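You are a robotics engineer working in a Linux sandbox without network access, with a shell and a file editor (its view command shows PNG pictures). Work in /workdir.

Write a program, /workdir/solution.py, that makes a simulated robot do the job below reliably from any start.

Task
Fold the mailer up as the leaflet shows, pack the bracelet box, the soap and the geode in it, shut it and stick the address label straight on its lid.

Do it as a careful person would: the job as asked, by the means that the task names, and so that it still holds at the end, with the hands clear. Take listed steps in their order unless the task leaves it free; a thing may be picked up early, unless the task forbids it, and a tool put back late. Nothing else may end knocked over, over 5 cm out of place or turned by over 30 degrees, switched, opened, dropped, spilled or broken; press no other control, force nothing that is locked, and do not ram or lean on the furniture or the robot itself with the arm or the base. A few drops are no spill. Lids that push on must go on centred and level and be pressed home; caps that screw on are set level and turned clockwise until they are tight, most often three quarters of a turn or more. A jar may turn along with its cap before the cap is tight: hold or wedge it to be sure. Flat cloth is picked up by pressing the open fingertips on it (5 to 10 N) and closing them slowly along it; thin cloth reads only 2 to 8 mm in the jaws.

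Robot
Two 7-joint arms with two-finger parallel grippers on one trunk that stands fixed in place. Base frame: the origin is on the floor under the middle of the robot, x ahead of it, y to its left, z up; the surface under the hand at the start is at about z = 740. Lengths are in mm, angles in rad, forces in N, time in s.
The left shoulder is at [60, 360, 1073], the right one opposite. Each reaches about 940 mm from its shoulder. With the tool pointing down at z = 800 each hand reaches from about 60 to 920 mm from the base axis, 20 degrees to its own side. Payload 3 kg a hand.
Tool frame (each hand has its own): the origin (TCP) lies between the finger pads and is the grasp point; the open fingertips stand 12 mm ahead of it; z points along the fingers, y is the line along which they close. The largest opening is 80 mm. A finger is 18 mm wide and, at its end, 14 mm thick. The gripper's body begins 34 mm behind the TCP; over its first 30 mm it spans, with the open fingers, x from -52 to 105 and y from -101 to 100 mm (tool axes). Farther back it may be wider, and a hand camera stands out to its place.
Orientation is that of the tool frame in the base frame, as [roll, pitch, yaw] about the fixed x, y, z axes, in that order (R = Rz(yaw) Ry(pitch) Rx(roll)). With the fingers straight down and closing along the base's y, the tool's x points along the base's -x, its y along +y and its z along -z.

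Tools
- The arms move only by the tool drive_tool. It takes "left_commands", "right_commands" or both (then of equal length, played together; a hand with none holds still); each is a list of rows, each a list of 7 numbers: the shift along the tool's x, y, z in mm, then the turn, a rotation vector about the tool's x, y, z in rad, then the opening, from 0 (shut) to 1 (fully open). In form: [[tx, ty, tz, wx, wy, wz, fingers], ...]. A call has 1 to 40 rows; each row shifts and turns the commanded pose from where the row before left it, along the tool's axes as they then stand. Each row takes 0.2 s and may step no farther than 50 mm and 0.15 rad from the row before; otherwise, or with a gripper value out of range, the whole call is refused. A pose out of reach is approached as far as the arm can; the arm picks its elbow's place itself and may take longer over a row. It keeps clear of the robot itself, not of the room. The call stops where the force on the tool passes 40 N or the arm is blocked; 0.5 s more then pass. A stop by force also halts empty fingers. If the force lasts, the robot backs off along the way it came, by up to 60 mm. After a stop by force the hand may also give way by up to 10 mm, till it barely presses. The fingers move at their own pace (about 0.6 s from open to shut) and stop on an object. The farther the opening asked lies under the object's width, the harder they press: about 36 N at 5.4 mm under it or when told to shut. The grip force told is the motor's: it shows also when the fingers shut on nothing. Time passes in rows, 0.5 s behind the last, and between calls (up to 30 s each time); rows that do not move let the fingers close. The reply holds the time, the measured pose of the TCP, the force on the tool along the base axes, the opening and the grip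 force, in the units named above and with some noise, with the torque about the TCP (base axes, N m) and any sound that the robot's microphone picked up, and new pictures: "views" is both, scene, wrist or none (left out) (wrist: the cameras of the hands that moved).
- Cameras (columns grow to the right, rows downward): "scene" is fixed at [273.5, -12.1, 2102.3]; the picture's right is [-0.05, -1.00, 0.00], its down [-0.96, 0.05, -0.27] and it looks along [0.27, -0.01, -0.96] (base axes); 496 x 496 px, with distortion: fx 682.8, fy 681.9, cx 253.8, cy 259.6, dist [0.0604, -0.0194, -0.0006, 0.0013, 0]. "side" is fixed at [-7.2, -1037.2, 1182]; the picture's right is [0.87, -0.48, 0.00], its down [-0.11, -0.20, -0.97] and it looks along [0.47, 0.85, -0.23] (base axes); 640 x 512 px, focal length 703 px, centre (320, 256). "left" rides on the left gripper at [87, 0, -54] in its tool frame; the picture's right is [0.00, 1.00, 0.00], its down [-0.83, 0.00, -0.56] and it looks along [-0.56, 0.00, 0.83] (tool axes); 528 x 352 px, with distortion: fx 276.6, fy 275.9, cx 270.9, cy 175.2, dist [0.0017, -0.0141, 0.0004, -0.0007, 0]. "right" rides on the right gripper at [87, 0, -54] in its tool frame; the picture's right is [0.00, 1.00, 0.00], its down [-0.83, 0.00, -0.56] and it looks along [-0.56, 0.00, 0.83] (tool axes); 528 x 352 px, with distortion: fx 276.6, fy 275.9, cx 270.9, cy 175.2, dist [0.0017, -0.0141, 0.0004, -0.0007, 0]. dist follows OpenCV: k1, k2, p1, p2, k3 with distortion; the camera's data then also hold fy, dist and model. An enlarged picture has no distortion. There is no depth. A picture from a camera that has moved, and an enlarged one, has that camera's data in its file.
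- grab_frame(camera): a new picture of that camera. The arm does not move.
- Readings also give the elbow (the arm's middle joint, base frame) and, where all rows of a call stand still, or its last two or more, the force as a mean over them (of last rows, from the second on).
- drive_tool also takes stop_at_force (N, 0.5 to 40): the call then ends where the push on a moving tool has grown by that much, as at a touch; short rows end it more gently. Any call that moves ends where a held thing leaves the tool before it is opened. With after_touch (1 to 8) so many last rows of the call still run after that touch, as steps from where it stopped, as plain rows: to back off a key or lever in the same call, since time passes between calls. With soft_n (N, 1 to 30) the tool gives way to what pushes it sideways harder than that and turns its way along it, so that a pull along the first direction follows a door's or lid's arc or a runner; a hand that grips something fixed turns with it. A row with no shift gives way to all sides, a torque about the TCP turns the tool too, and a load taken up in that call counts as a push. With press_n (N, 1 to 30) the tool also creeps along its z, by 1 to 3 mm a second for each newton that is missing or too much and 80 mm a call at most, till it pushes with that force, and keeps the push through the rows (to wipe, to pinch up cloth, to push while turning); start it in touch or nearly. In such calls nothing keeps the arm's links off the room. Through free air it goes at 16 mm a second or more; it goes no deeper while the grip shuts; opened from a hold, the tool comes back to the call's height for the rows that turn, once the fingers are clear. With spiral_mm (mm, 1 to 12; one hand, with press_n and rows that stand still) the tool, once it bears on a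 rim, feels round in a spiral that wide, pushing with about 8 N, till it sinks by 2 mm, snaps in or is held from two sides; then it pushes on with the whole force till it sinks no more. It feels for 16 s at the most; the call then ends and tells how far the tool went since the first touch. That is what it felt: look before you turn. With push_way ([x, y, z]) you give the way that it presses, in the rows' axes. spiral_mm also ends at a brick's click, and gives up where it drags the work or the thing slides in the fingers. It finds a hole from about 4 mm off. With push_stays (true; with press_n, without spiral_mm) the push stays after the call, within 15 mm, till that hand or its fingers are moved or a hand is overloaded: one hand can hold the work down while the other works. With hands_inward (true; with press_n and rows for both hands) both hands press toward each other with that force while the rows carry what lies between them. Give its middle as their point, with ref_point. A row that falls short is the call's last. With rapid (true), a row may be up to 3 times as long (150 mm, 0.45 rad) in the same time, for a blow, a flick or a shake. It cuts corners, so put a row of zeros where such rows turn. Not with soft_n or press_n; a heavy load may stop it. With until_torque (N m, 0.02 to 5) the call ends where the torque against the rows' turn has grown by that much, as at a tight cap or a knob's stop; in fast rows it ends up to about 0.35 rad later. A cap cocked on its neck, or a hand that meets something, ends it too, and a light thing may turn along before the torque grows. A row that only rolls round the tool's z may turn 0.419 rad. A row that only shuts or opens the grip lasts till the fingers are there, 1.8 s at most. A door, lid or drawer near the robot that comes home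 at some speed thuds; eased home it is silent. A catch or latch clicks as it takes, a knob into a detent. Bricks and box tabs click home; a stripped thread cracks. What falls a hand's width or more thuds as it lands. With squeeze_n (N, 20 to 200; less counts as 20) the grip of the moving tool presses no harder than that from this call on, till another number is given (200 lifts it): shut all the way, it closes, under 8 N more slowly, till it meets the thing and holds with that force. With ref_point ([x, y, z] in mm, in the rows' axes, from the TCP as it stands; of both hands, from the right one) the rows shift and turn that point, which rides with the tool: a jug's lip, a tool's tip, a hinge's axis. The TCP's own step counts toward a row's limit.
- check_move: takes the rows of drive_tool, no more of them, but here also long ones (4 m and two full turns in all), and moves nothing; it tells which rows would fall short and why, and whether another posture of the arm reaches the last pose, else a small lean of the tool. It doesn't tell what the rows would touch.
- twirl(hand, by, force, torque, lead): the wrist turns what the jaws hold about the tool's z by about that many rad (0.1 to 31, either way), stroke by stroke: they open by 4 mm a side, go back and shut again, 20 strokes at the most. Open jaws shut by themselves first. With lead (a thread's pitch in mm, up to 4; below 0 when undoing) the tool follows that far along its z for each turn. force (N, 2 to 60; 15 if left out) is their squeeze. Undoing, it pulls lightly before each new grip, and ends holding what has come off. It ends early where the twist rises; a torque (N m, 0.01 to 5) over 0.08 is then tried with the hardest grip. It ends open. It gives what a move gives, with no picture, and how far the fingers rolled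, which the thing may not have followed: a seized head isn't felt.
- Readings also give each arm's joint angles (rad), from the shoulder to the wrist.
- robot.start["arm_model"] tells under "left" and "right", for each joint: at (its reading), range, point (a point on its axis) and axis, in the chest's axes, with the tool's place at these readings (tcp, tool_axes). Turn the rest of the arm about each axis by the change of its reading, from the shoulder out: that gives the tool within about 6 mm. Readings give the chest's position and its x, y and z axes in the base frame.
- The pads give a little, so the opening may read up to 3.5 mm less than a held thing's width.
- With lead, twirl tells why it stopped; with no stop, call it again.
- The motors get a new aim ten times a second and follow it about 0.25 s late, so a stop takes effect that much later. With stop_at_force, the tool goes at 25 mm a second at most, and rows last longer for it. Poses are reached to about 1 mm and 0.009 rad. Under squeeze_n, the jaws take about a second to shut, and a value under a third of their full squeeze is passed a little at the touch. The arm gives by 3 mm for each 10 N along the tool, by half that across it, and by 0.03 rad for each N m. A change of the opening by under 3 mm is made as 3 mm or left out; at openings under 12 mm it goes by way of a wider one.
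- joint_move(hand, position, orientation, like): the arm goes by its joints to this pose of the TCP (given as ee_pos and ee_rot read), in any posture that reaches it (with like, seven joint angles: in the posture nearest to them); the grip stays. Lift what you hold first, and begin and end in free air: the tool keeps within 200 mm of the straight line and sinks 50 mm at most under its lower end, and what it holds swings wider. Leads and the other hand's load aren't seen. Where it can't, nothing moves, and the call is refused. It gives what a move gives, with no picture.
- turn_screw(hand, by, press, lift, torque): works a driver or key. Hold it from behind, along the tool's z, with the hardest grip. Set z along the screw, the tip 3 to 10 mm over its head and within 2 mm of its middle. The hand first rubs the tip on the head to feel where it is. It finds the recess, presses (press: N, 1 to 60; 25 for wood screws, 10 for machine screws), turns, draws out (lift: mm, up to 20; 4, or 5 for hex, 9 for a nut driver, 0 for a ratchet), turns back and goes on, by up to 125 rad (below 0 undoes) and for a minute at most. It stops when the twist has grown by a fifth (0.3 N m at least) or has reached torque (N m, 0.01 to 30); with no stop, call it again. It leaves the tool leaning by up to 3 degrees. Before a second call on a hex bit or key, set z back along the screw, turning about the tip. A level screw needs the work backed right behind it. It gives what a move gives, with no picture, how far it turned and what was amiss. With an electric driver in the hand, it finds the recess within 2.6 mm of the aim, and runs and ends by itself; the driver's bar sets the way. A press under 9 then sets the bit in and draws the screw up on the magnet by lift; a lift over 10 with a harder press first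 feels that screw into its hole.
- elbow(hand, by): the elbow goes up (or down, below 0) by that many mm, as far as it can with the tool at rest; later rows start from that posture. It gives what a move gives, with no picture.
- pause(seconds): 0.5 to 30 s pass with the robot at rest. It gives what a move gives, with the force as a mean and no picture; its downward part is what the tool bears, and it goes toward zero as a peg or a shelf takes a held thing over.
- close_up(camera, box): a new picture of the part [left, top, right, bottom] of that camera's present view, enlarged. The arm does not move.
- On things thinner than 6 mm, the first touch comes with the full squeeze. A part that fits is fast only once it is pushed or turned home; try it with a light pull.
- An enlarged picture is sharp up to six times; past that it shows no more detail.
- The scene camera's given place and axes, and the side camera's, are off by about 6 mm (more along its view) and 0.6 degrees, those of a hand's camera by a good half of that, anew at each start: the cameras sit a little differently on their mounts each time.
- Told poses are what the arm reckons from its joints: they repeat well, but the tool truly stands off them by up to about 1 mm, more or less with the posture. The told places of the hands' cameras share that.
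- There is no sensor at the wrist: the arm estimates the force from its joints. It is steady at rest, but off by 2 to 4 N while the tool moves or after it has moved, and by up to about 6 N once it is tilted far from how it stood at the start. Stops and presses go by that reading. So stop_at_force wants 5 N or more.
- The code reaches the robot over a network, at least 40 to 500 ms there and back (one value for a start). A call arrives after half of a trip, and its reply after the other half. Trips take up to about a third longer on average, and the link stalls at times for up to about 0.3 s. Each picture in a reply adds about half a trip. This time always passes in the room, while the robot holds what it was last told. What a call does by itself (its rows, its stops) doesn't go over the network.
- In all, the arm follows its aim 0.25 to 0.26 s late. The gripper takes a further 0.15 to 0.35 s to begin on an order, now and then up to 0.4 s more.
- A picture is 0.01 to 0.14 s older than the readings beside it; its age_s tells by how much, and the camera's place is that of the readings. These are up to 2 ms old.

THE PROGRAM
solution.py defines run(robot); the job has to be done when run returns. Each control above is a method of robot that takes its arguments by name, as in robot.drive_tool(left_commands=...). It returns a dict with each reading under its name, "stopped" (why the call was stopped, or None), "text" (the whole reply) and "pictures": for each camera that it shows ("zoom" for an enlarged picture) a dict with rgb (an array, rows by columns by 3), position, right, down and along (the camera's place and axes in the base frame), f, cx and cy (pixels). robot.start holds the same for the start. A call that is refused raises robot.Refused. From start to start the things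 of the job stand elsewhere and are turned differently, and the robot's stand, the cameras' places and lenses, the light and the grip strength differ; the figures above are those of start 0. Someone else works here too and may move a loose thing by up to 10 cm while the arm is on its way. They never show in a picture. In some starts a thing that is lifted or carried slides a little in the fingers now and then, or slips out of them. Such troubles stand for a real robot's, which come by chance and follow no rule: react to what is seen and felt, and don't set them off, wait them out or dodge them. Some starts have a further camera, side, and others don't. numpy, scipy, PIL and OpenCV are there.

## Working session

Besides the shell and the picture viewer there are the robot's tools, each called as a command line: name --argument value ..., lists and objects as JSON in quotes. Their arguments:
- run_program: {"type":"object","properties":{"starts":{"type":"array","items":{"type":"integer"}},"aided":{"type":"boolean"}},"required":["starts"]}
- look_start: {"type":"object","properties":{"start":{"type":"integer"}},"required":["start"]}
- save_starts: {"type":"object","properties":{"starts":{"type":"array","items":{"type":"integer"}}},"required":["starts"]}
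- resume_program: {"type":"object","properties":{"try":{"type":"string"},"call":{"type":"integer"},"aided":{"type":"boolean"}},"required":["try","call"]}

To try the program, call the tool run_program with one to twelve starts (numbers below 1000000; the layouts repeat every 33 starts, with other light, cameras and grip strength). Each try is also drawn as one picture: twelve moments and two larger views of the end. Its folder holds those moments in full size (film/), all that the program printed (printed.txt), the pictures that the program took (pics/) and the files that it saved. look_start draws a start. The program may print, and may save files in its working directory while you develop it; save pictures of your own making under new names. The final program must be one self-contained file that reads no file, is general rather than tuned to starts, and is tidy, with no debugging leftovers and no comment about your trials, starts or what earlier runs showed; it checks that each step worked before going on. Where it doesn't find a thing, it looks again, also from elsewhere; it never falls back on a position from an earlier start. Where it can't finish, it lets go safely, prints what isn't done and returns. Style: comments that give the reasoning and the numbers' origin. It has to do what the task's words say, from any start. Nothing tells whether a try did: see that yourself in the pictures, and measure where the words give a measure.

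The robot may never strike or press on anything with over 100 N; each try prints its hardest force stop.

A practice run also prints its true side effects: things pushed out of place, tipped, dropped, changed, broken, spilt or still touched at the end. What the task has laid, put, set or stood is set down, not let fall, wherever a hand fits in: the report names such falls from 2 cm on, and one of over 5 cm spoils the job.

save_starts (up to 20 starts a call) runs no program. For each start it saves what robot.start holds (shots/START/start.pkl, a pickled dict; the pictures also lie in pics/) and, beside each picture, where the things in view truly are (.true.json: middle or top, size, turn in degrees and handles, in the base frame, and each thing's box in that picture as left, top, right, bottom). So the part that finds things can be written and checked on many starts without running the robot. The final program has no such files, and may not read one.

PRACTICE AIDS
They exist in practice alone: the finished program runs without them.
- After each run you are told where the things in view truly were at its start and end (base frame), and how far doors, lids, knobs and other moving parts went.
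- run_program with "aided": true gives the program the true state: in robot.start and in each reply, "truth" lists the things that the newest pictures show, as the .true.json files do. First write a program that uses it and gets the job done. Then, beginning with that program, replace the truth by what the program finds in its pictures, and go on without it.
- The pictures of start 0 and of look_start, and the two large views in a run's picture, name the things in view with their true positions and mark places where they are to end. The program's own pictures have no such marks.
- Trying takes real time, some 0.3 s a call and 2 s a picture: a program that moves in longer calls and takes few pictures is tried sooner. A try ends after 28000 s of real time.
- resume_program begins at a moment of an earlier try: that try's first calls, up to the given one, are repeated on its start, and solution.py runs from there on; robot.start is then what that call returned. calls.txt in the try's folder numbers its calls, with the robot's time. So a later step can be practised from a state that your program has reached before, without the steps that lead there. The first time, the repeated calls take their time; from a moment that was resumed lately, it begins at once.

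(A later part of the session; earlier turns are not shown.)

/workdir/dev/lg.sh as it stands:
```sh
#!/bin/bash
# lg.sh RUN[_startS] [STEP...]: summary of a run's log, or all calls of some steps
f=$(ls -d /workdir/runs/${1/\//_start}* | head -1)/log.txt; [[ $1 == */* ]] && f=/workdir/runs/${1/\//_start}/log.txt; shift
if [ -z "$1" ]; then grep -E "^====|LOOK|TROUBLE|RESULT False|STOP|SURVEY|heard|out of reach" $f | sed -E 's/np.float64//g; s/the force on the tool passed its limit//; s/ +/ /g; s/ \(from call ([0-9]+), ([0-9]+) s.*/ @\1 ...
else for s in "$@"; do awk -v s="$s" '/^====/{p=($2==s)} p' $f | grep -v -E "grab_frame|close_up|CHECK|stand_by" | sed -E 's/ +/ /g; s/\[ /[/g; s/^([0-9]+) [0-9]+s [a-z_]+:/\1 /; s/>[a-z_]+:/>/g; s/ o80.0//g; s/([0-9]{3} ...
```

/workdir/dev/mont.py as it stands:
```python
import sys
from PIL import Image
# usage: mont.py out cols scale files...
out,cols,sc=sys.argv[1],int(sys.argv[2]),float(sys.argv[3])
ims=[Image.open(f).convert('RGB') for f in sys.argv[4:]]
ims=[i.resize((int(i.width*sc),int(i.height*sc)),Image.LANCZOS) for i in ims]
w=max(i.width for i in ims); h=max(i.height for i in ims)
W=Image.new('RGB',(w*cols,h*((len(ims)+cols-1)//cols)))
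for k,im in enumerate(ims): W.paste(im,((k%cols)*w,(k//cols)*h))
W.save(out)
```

```bash
cd /workdir && for s in 14 3 18; do echo START $s; W=170 dev/lg.sh 070/$s | awk '/^==== 3/{p=1} p' | grep -v "RESULT\|^[0-9]"; done
```

```text
START 14
==== 3 fold the front wall @104 170s
 LOOK x=519 y=109 yaw=-0 F=22 [1.00]
 LOOK x=520 y=110 yaw=-0 F=79 [1.00]
==== 4 raise the end of the lid @143 234s
 LOOK x=520 y=111 yaw=0 F=80 T=21 [1.00]
==== 5 fold the back wall @163 268s
 LOOK x=520 y=111 yaw=0 F=79 B=48 T=21 [0.99]
 LOOK x=521 y=110 yaw=0 F=80 B=73 L=-18(+2.5) T=14 [0.99]
==== 6 turn the box @189 335s
 LOOK - FAILED true: x=442 y=191 yaw=-79 F=73 lbe=-1 lfe=-1 rfe=-1 []
 LOOK - FAILED true: x=442 y=191 yaw=-79 F=73 lbe=-1 lfe=-1 rfe=-1 []
 LOOK x=422(-19.8) y=187(-4.3) yaw=-79 F=111(+37.5) B=16 L=-26 T=22 [0.85]
 TROUBLE the front wall is not in the jaws
 LOOK x=475 y=205 yaw=-74 F=80 B=66 L=-20 T=14 [0.99]
 LOOK x=465 y=200 yaw=-90 F=80 B=64 L=-21 T=14 [0.99]
==== 7 fold the right ears @234 419s
 LOOK x=487 y=207 yaw=-83 F=81 B=66 L=-20 T=14 rbe=82 rfe=89(+78.3) [0.99]
==== 8 fold the left ears @259 478s
 LOOK x=507 y=204 yaw=-89 F=80 B=68 L=-20 T=14 lbe=85 lfe=90(+83.1) rbe=83 rfe=89(+82.1) [0.99]
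==== 9 raise the side flaps @284 536s
 LOOK x=465 y=200 yaw=-90 F=80 B=66 L=-20 T=14 lbe=85(+2.8) lfe=88(+81.5) rbe=81 rfe=89(+82.1) [0.99]
 LOOK - FAILED true: x=438 y=240 yaw=-97 F=70 lbe=82 lfe=5 lt=4 rfe=8 ro=1 rt=44 ri=1 []
 LOOK - FAILED true: x=438 y=240 yaw=-97 F=70 lbe=82 lfe=5 lt=4 rfe=8 ro=1 rt=44 ri=1 []
 LOOK x=429(-9.4) y=239 yaw=-97 F=111(+41.0) B=31 L=-49 T=30 lbe=85 lfe=88(+83.1) lo=8(+7.7) lt=11(+6.5) li=11(+11.6) rbe=98 rfe=89(+80.3) ro=32(+31.5) rt=11(-33.1) ri=-5
 LOOK - FAILED true: x=439 y=248 yaw=-101 F=74 lfe=5 lt=4 rbe=80 rfe=8 ro=1 rt=44 ri=1 []
 LOOK - FAILED true: x=439 y=248 yaw=-101 F=74 lfe=5 lt=4 rbe=80 rfe=8 ro=1 rt=44 ri=1 []
 LOOK x=436(-2.6) y=250(+1.7) yaw=-102 F=106(+31.8) B=37 L=-57 T=31 lbe=102(+19.5) lfe=88(+83.1) lo=5(+4.7) lt=16(+11.0) li=-1 rbe=97(+16.8) rfe=89(+80.3) ro=35 rt=11(-32
 LOOK - FAILED true: x=439 y=248 yaw=-101 F=74 lfe=5 lt=4 rbe=80 rfe=8 ro=1 rt=44 ri=1 []
 LOOK - FAILED true: x=439 y=248 yaw=-101 F=74 lfe=5 lt=4 rbe=80 rfe=8 ro=1 rt=44 ri=1 []
 LOOK x=437(-1.6) y=250(+1.7) yaw=-102 F=106(+31.3) B=38 L=-59 T=32 lbe=108(+25.5) lfe=88(+83.1) lo=4(+4.2) lt=15(+10.3) li=5(+5.0) rbe=98(+17.5) rfe=89(+80.3) ro=32 rt=1
START 3
==== 3 fold the front wall @88 131s
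 LOOK x=525 y=-70 yaw=-0 [0.99]
 LOOK x=526 y=-70 yaw=-0 [1.00]
 LOOK x=526 y=-70 yaw=-0 F=22 [0.99]
 LOOK x=526 y=-69 yaw=0 F=79 [0.99]
==== 4 raise the end of the lid @158 230s
 LOOK x=526 y=-70 yaw=-0 F=80 T=21 [1.00]
==== 5 fold the back wall @178 262s
 LOOK x=526(-1.1) y=-70 yaw=-0 F=79 B=47 T=21 [0.99]
 LOOK x=527 y=-70 yaw=-0 F=80 B=72 L=-17(+4.0) T=14 [0.99]
==== 6 turn the box @204 327s
 LOOK x=519 y=31 yaw=-90 F=81 B=67 L=-20 T=12(-3.5) [0.99]
==== 7 fold the right ears @216 352s
 LOOK x=528 y=33 yaw=-88 F=71 B=69 L=-21 T=14 rbe=86(+5.2) rfe=90 [0.99]
==== 8 fold the left ears @241 409s
 LOOK x=530 y=34 yaw=-88 F=75 B=68 L=-20 T=14 lbe=85(+2.8) lfe=92(+6.5) rbe=85(+4.6) rfe=88 [0.99]
==== 9 raise the side flaps @266 466s
 LOOK x=529 y=33 yaw=-88 F=75 B=69 L=-21 T=14 lbe=87(+4.9) lfe=94 lo=33 lt=10(+3.1) li=-5(-6.3) rbe=86(+5.9) rfe=88 ro=32 rt=11(+4.9) ri=-4(-5.7) [0.99]
==== 10 roll the right wall @285 500s
 LOOK - FAILED true: x=528 y=29 yaw=-86 F=77 lfe=85 lo=27 lt=6 li=1 rbe=81 rfe=88 ro=52 rt=43 ri=69 []
 LOOK - FAILED true: x=528 y=29 yaw=-86 F=77 lfe=85 lo=27 lt=6 li=1 rbe=81 rfe=88 ro=52 rt=43 ri=69 []
 LOOK - FAILED true: x=528 y=29 yaw=-86 F=77 lfe=85 lo=27 lt=6 li=1 rbe=81 rfe=88 ro=52 rt=43 ri=69 []
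 TROUBLE the mailer is not seen as it should be
 LOOK - FAILED true: x=528 y=29 yaw=-86 F=77 lfe=85 lo=27 lt=6 li=1 rbe=81 rfe=88 ro=52 rt=43 ri=69 []
 LOOK - FAILED true: x=528 y=29 yaw=-86 F=77 lfe=85 lo=27 lt=6 li=1 rbe=81 rfe=88 ro=52 rt=43 ri=69 []
 LOOK - FAILED true: x=528 y=29 yaw=-86 F=77 lfe=85 lo=27 lt=6 li=1 rbe=81 rfe=88 ro=52 rt=43 ri=69 []
 TROUBLE stopped in row 6 (left hand): at 46 N (the readings are from after the stop); the commanded pose is now the measured one
 LOOK x=547 y=15 yaw=-89 F=82 B=67 L=-19 T=18 lbe=85 lfe=94 lo=26 lt=10(+4.0) li=-3(-4.1) rbe=86(+5.7) rfe=88 ro=53 rt=84(+41.4) ri=88(+19.8) [0.99]
 LOOK x=522 y=38 yaw=-87 F=81 B=71 L=-21 T=20 lbe=84 lfe=94 lo=26 lt=10(+4.3) li=-2 rbe=87(+19.3) rfe=89(+2.5) ro=42 rt=84(+51.1) ri=88(+31.6) [0.98]
START 18
==== 3 fold the front wall @115 186s
 LOOK x=524(-1.7) y=59 yaw=-0 F=22 [0.99]
 LOOK x=525 y=60 yaw=-0 F=80 [1.00]
==== 4 raise the end of the lid @160 248s
 LOOK x=525 y=60 yaw=-0 F=79 T=21 [1.00]
==== 5 fold the back wall @180 281s
 LOOK x=525 y=60 yaw=-0 F=79 B=48 L=-2 T=23 [0.99]
 LOOK x=526 y=59 yaw=-0 F=80 B=74 L=-20 T=15 [0.99]
==== 6 turn the box @206 346s
 LOOK x=519 y=181 yaw=-90 F=81 B=64 L=-23 T=15 [0.99]
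==== 7 fold the right ears @219 374s
 LOOK x=533 y=186 yaw=-86 F=69 B=69 L=-23 T=15 rbe=83(+2.9) rfe=92 [0.99]
==== 8 fold the left ears @244 433s
 LOOK x=571 y=178 yaw=-98 F=55 B=68 L=-22 T=15 lbe=48(-33.3) lfe=-2 rbe=83(+3.0) rfe=95(+3.5) [0.99]
 LOOK x=515 y=181 yaw=-91 F=71 B=67 L=-22 T=15 lbe=68(-13.4) lfe=-2 rbe=83(+3.6) rfe=96(+4.0) [0.99]
 LOOK x=517 y=182 yaw=-92 F=67 B=67 L=-22 T=15 lbe=86(+4.3) lfe=92(+8.4) rbe=83(+2.8) rfe=94 [0.99]
==== 9 raise the side flaps @299 551s
 LOOK x=518 y=182 yaw=-92 F=67 B=67 L=-22 T=15 lbe=88 lfe=91(+7.2) lo=31 lt=10(+3.4) li=-2(-3.3) rbe=84(+4.6) rfe=97(+4.7) ro=30 rt=10 ri=-1(-2.6) [0.99]
==== 10 roll the right wall @318 587s
 TROUBLE a hand did not reach its place
 LOOK - FAILED true: x=519 y=278 yaw=-124 F=70 lbe=82 lfe=83 lo=30 lt=7 li=1 rfe=92 ro=45 rt=8 ri=1 []
 LOOK - FAILED true: x=519 y=278 yaw=-124 F=70 lfe=83 lo=30 lt=7 li=1 rbe=80 rfe=92 ro=45 rt=8 ri=1 []
 LOOK - FAILED true: x=519 y=278 yaw=-124 F=70 lbe=82 lfe=83 lo=30 lt=7 li=1 rfe=92 ro=45 rt=8 ri=1 []
 TROUBLE a hand did not reach its place
 LOOK x=535 y=287 yaw=-91 F=71 B=66 L=-23 T=15 lbe=86(+4.6) lfe=92(+8.4) lo=30 lt=10(+3.6) li=-5(-6.0) rbe=84 rfe=95 ro=45 rt=8 [0.99]
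 LOOK x=535 y=288 yaw=-91 F=71 B=65 L=-22 T=15 lbe=88 lfe=93 lo=29 lt=10(+3.6) li=-4(-4.7) rbe=82 rfe=94(+2.6) ro=44 rt=8 ri=2 [0.99]
```

```bash
cd /workdir && W=150 dev/lg.sh 070/3 10 | head -24; W=230 dev/lg.sh 070/18 10 | head -12;  W=150 dev/lg.sh 070/14 7 | head -22; grep -n "def roll_side" solution.py
```

```text
==== 10 roll the right wall (from call 285, 500 s, real 474 s)
287 1613 travel 18 |l [472 102 838.4] F[0 -1 2] o49.7 |r [522 -246 792.5] F[2 1 1] o79.7
288 1614 move 6 |l [472 102 788.2] F[-1 -1 -1] o49.7
289 1615 grip 1 |l [472 102 788.4] F[-1 -1 -1] o2.9
290 1618 move 2 |l [472 102 787.9] F[-3 1 7] o2.9
291 1621 move 5 |r [522 -215 780.3] F[1 0 1] o79.7
292 1623 move 21 |r [518 -70.8 813 ] F[3 -2 2] o79.4
293 1627 move 1 |l [473 102 786.8] F[0 -1 0] o39.9
294 1628 move 6 |l [472 101 838.1] F[-1 -2 1] o39.9
296 1629 travel 32 |l [710 172 853.8] F[0 0 2] o0.0
297 1630 move 25 |l [609 100 933.8] F[0 -1 3] o0.0
298 1631 move 1 |r [518 -69.5 809.3] F[1 3 4]
299 1634 move 3 |r [517 -61. 803.7] F[0 0 3] o60.3
300 1634 move 2 |r [517 -54.7 805.4] F[3 0 3] o48.4
301 1634 move 2 |r [517 -50.9 807.4] F[2 2 3] o38.4
302 1635 move 11 |r [517 -44.2 772.1] F[1 3 1] o37.8
303 1636 move 3 |r [517 -50.6 771.2] F[-1 0 1] o26.4
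304 1637 move 2 |r [518 -54.2 771.3] F[1 3 1] o18.3
305 1638 move 2 |r [517 -57.6 771.4] F[1 2 0] o9.2
306 1642 move 12 |l [647 195 916.7] F[0 -2 2] o0.0
307 1643 grip 1 |r [517 -57.2 771.6] F[1 3 0] o30.3
308 1644 move 7 |r [517 -57.2 836.7] F[2 3 -1] o29.9
310 1646>1660 travel 8 |r [530 -55.2 838.4] F[1 1 0] o9.1
311 1646>1661 land 3 |r [530 -53.9 823.6] F[-3 0 9] o9.1
==== 10 roll the right wall (from call 318, 587 s, real 555 s)
320 1613 travel 19 |l [465 253 838.6] F[-1 -1 0] o49.7 |r [498 -98.3 792.7] F[-1 2 -1] o79.9
321 1614 move 6 |l [465 253 787.5] F[-1 0 -1] o49.7
322 1615 grip 1 |l [468 253 792.2] F[2 -2 10] o7.0
323 1618 move 2 |l [469 253 792.3] F[1 0 16] o6.8
324 1621 move 5 |r [497 -66.9 779.1] F[-2 -2 0] o79.9
325 1623 move 22 |r [500 43.4 835.2] F[-2 -1 -1] o79.9 right hand out of reach, approached as far as the arm can: row 17 (row 17: the arm would meet the other arm; short by 7.0 mm and 0.0 rad)
 TROUBLE a hand did not reach its place
326 1879 withdraw pause |l [469 253 792.5] F[1 -1 16] o6.5 |r [500 43.3 835.2] F[-2 -1 -1] o79.9
327 1879 withdraw 1 |l [468 253 794.2] F[-1 -1 -2] o29.7
328 1879 withdraw 11 |l [466 253 840.3] F[-1 -2 -1] o29.7
 LOOK - FAILED true: x=519 y=278 yaw=-124 F=70 lbe=82 lfe=83 lo=30 lt=7 li=1 rfe=92 ro=45 rt=8 ri=1 [5.5s ]
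==== 7 fold the right ears (from call 234, 419 s, real 376 s)
236 1540>1425 travel 13 |l [465 377 782.2] F[0 0 0] o70.0
237 1540>1426 land 3 |l [466 377 759.4] F[-2 0 2] o70.0
238 1540>1426 land 10 |l [466 378 755.2] F[-9 0 30] o70.0
240 1546 travel 15 |r [555 39.5 783.1] F[-1 0 2] o0.0
241 1547 move 3 |r [557 65.1 784.1] F[-2 0 2] o0.0
242 1549 move 22 |r [482 128 773.4] F[-1 -1 0] o0.0
243 1550 pause pause |l [466 378 755.1] F[-9 0 29] o70.0 |r [482 127 773.3] F[-1 -1 0] o0.0
244 1551 move 10 |r [492 74.6 782.8] F[1 2 0] o0.0
245 1552 move 8 |r [491 34.4 842.5] F[0 1 2] o0.0
247 1546 travel 17 |r [384 69.9 824 ] F[1 1 0] o0.0
248 1547 move 4 |r [382 70.4 785.6] F[-1 -1 2] o0.0
249 1549 move 18 |r [442 127 782.8] F[-2 -3 4] o0.0
250 1550 pause pause |l [469 381 755.1] F[-2 9 26] o70.0 |r [441 127 783 ] F[-2 -3 2] o0.0
251 1551 move 10 |r [433 77.3 784.2] F[1 0 0] o0.0
252 1552 move 8 |r [432 37.6 844.2] F[0 0 0] o0.0
253 1553>1429 move 3 |l [466 377 757.2] F[-1 0 -1] o70.0
254 1553>1430 move 3 |l [466 377 783.2] F[0 0 0] o70.0
 LOOK x=487 y=207 yaw=-83 F=81 B=66 L=-20 T=14 rbe=82 rfe=89(+78.3) [0.6s 0.99]
 RESULT True
1596:    def roll_side(self, s):
```

```bash
cd /workdir && W=150 dev/lg.sh 070/14 6 | head -8;  W=150 dev/lg.sh 070/3 6 | head -6; ls runs/070_start14/pics/*.png | wc -l; grep -m3 -A6 "^==== 6" runs/070_start14/log.txt | grep -c pic; awk '/^==== 6/{p=1} p' runs/070_start14/log.txt | grep -m4 " pic "; ls runs/070_start14/pics | sed -n '100,104p'; ls runs/070_start14/film
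```

```text
==== 6 turn the box (from call 189, 335 s, real 299 s)
191 1521 travel 16 |r [546 50.1 838 ] F[1 1 2] o36.0
192 1522 move 7 |r [545 51.1 788.6] F[-1 0 0] o36.0
193 1523 grip 1 |r [546 50.2 788.3] F[-1 0 -1] o3.1
194 1529 move 40 |r [410 176 789.4] F[0 0 1] o2.7
195 1530 grip 1 |r [410 176 789.3] F[0 1 1] o31.6
196 1531 move 5 |r [409 175 839.1] F[0 0 -1] o31.6
 LOOK - FAILED true: x=442 y=191 yaw=-79 F=73 lbe=-1 lfe=-1 rfe=-1 [2.4s ]
==== 6 turn the box (from call 204, 327 s, real 301 s)
206 1521 travel 16 |r [550 -130 837.3] F[1 1 -1] o36.1
207 1522 move 7 |r [551 -129 788 ] F[1 1 1] o36.1
208 1523 grip 1 |r [551 -130 788.5] F[1 1 1] o2.9
209 1529 move 39 |r [464 6.3 788.2] F[0 1 1] o2.9
210 1530 grip 1 |r [464 6.1 788.2] F[1 1 0] o31.9
98
0
199 close_up scene pic 44
200 grab_frame left pic 45
201 grab_frame right pic 46
204 close_up scene pic 47
236_right.png
239_zoom.json
239_zoom.png
240_left.json
240_left.png
00_0s.png
01_23s.png
02_54s.png
03_82s.png
04_108s.png
05_143s.png
06_208s.png
07_263s.png
08_335s.png
09_419s.png
10_586s.png
11_679s.png
```

```bash
cd /workdir && ls runs/070_start14/pics/ | grep -E "^(19|20|25)[0-9]_.*png" | tr '\n' ' '; P=runs/070_start14/pics; python3 dev/mont.py /tmp/m.png 3 0.7 $(ls $P/19[89]_*.png $P/20[01]_*.png | head -3) $(ls $P/25[6-9]_*.png | head -3)
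```

```text
191_zoom.png 192_left.png 193_right.png 208_zoom.png 209_left.png 257_zoom.png 258_left.png 259_right.png ls: cannot access 'runs/070_start14/pics/19[89]_*.png': No such file or directory
ls: cannot access 'runs/070_start14/pics/20[01]_*.png': No such file or directory
```

View /tmp/m.png

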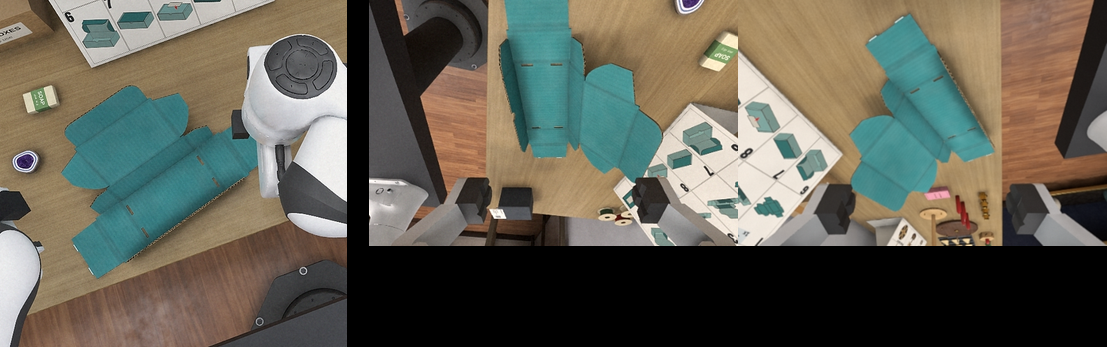

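```bash
cd /workdir && ls -la . src dev && wc -l src/*.py
```

```text
.:
total 156
drwxr-xr-x  8 agent agent   4096 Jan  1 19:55 .
drwxr-xr-x 22 root  root    4096 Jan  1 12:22 ..
drwxr-xr-x  2 agent agent   4096 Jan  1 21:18 dev
drwxr-xr-x  2 agent agent   4096 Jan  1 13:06 pics
drwxr-xr-x 74 agent agent   4096 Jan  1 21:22 runs
drwxr-xr-x 22 agent agent   4096 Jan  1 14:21 shots
-rw-r--r--  1 agent agent 108531 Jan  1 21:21 solution.py
drwxr-xr-x  2 agent agent   4096 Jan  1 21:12 src
drwxr-xr-x  3 agent agent   4096 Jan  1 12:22 start0

dev:
total 184
drwxr-xr-x 2 agent agent  4096 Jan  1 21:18 .
drwxr-xr-x 8 agent agent  4096 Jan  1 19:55 ..
-rw-r--r-- 1 agent agent  1088 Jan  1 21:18 build.py
-rw-r--r-- 1 agent agent  4467 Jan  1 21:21 dry.py
-rwxr-xr-x 1 agent agent   202 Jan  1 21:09 dryall.sh
-rw-r--r-- 1 agent agent   855 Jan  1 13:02 e1.py
-rw-r--r-- 1 agent agent   986 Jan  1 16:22 e10.py
-rw-r--r-- 1 agent agent  1020 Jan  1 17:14 e11.py
-rw-r--r-- 1 agent agent  1481 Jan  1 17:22 e12.py
-rw-r--r-- 1 agent agent  1124 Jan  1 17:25 e13.py
-rw-r--r-- 1 agent agent   224 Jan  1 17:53 e14.py
-rw-r--r-- 1 agent agent   325 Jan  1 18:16 e15.py
-rw-r--r-- 1 agent agent  1467 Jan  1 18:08 e16.py
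-rw-r--r-- 1 agent agent   398 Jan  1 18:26 e17.py
-rw-r--r-- 1 agent agent  1159 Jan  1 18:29 e18.py
-rw-r--r-- 1 agent agent   759 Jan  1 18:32 e19.py
-rw-r--r-- 1 agent agent  1305 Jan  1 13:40 e2.py
-rw-r--r-- 1 agent agent   547 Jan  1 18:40 e20.py
-rw-r--r-- 1 agent agent  1482 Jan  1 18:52 e21.py
-rw-r--r-- 1 agent agent  1048 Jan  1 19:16 e22.py
-rw-r--r-- 1 agent agent  1133 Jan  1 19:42 e23.py
-rw-r--r-- 1 agent agent  1803 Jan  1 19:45 e24.py
-rw-r--r-- 1 agent agent   917 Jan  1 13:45 e3.py
-rw-r--r-- 1 agent agent   677 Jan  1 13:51 e4.py
-rw-r--r-- 1 agent agent  1639 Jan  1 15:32 e5.py
-rw-r--r-- 1 agent agent  1670 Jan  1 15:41 e6.py
-rw-r--r-- 1 agent agent  1549 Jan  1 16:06 e7.py
-rw-r--r-- 1 agent agent  1112 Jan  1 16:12 e8.py
-rw-r--r-- 1 agent agent  1340 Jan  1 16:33 e9.py
-rw-r--r-- 1 agent agent  5808 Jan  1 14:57 geo.py
-rw-r--r-- 1 agent agent   946 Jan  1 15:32 lay.py
-rwxr-xr-x 1 agent agent   877 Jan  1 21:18 lg.sh
-rw-r--r-- 1 agent agent 18860 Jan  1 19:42 lib0.py
-rw-r--r-- 1 agent agent   460 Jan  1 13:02 mont.py
-rw-r--r-- 1 agent agent  2996 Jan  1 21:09 plan_test.py
-rw-r--r-- 1 agent agent  1304 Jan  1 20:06 tv.py
-rw-r--r-- 1 agent agent  1176 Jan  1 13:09 u.py
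-rw-r--r-- 1 agent agent  8297 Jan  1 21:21 z_dev.py

src:
total 120
drwxr-xr-x 2 agent agent  4096 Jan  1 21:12 .
drwxr-xr-x 8 agent agent  4096 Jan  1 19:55 ..
-rw-r--r-- 1 agent agent  7204 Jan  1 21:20 a_geometry.py
-rw-r--r-- 1 agent agent 17939 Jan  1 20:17 b_vision.py
-rw-r--r-- 1 agent agent 17213 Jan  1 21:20 c_motion.py
-rw-r--r-- 1 agent agent 13491 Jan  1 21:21 d_plan.py
-rw-r--r-- 1 agent agent 42433 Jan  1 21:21 e_steps.py
-rw-r--r-- 1 agent agent   334 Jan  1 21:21 f_run.py
  191 src/a_geometry.py
  352 src/b_vision.py
  317 src/c_motion.py
  253 src/d_plan.py
  786 src/e_steps.py
    9 src/f_run.py
 1908 total
```

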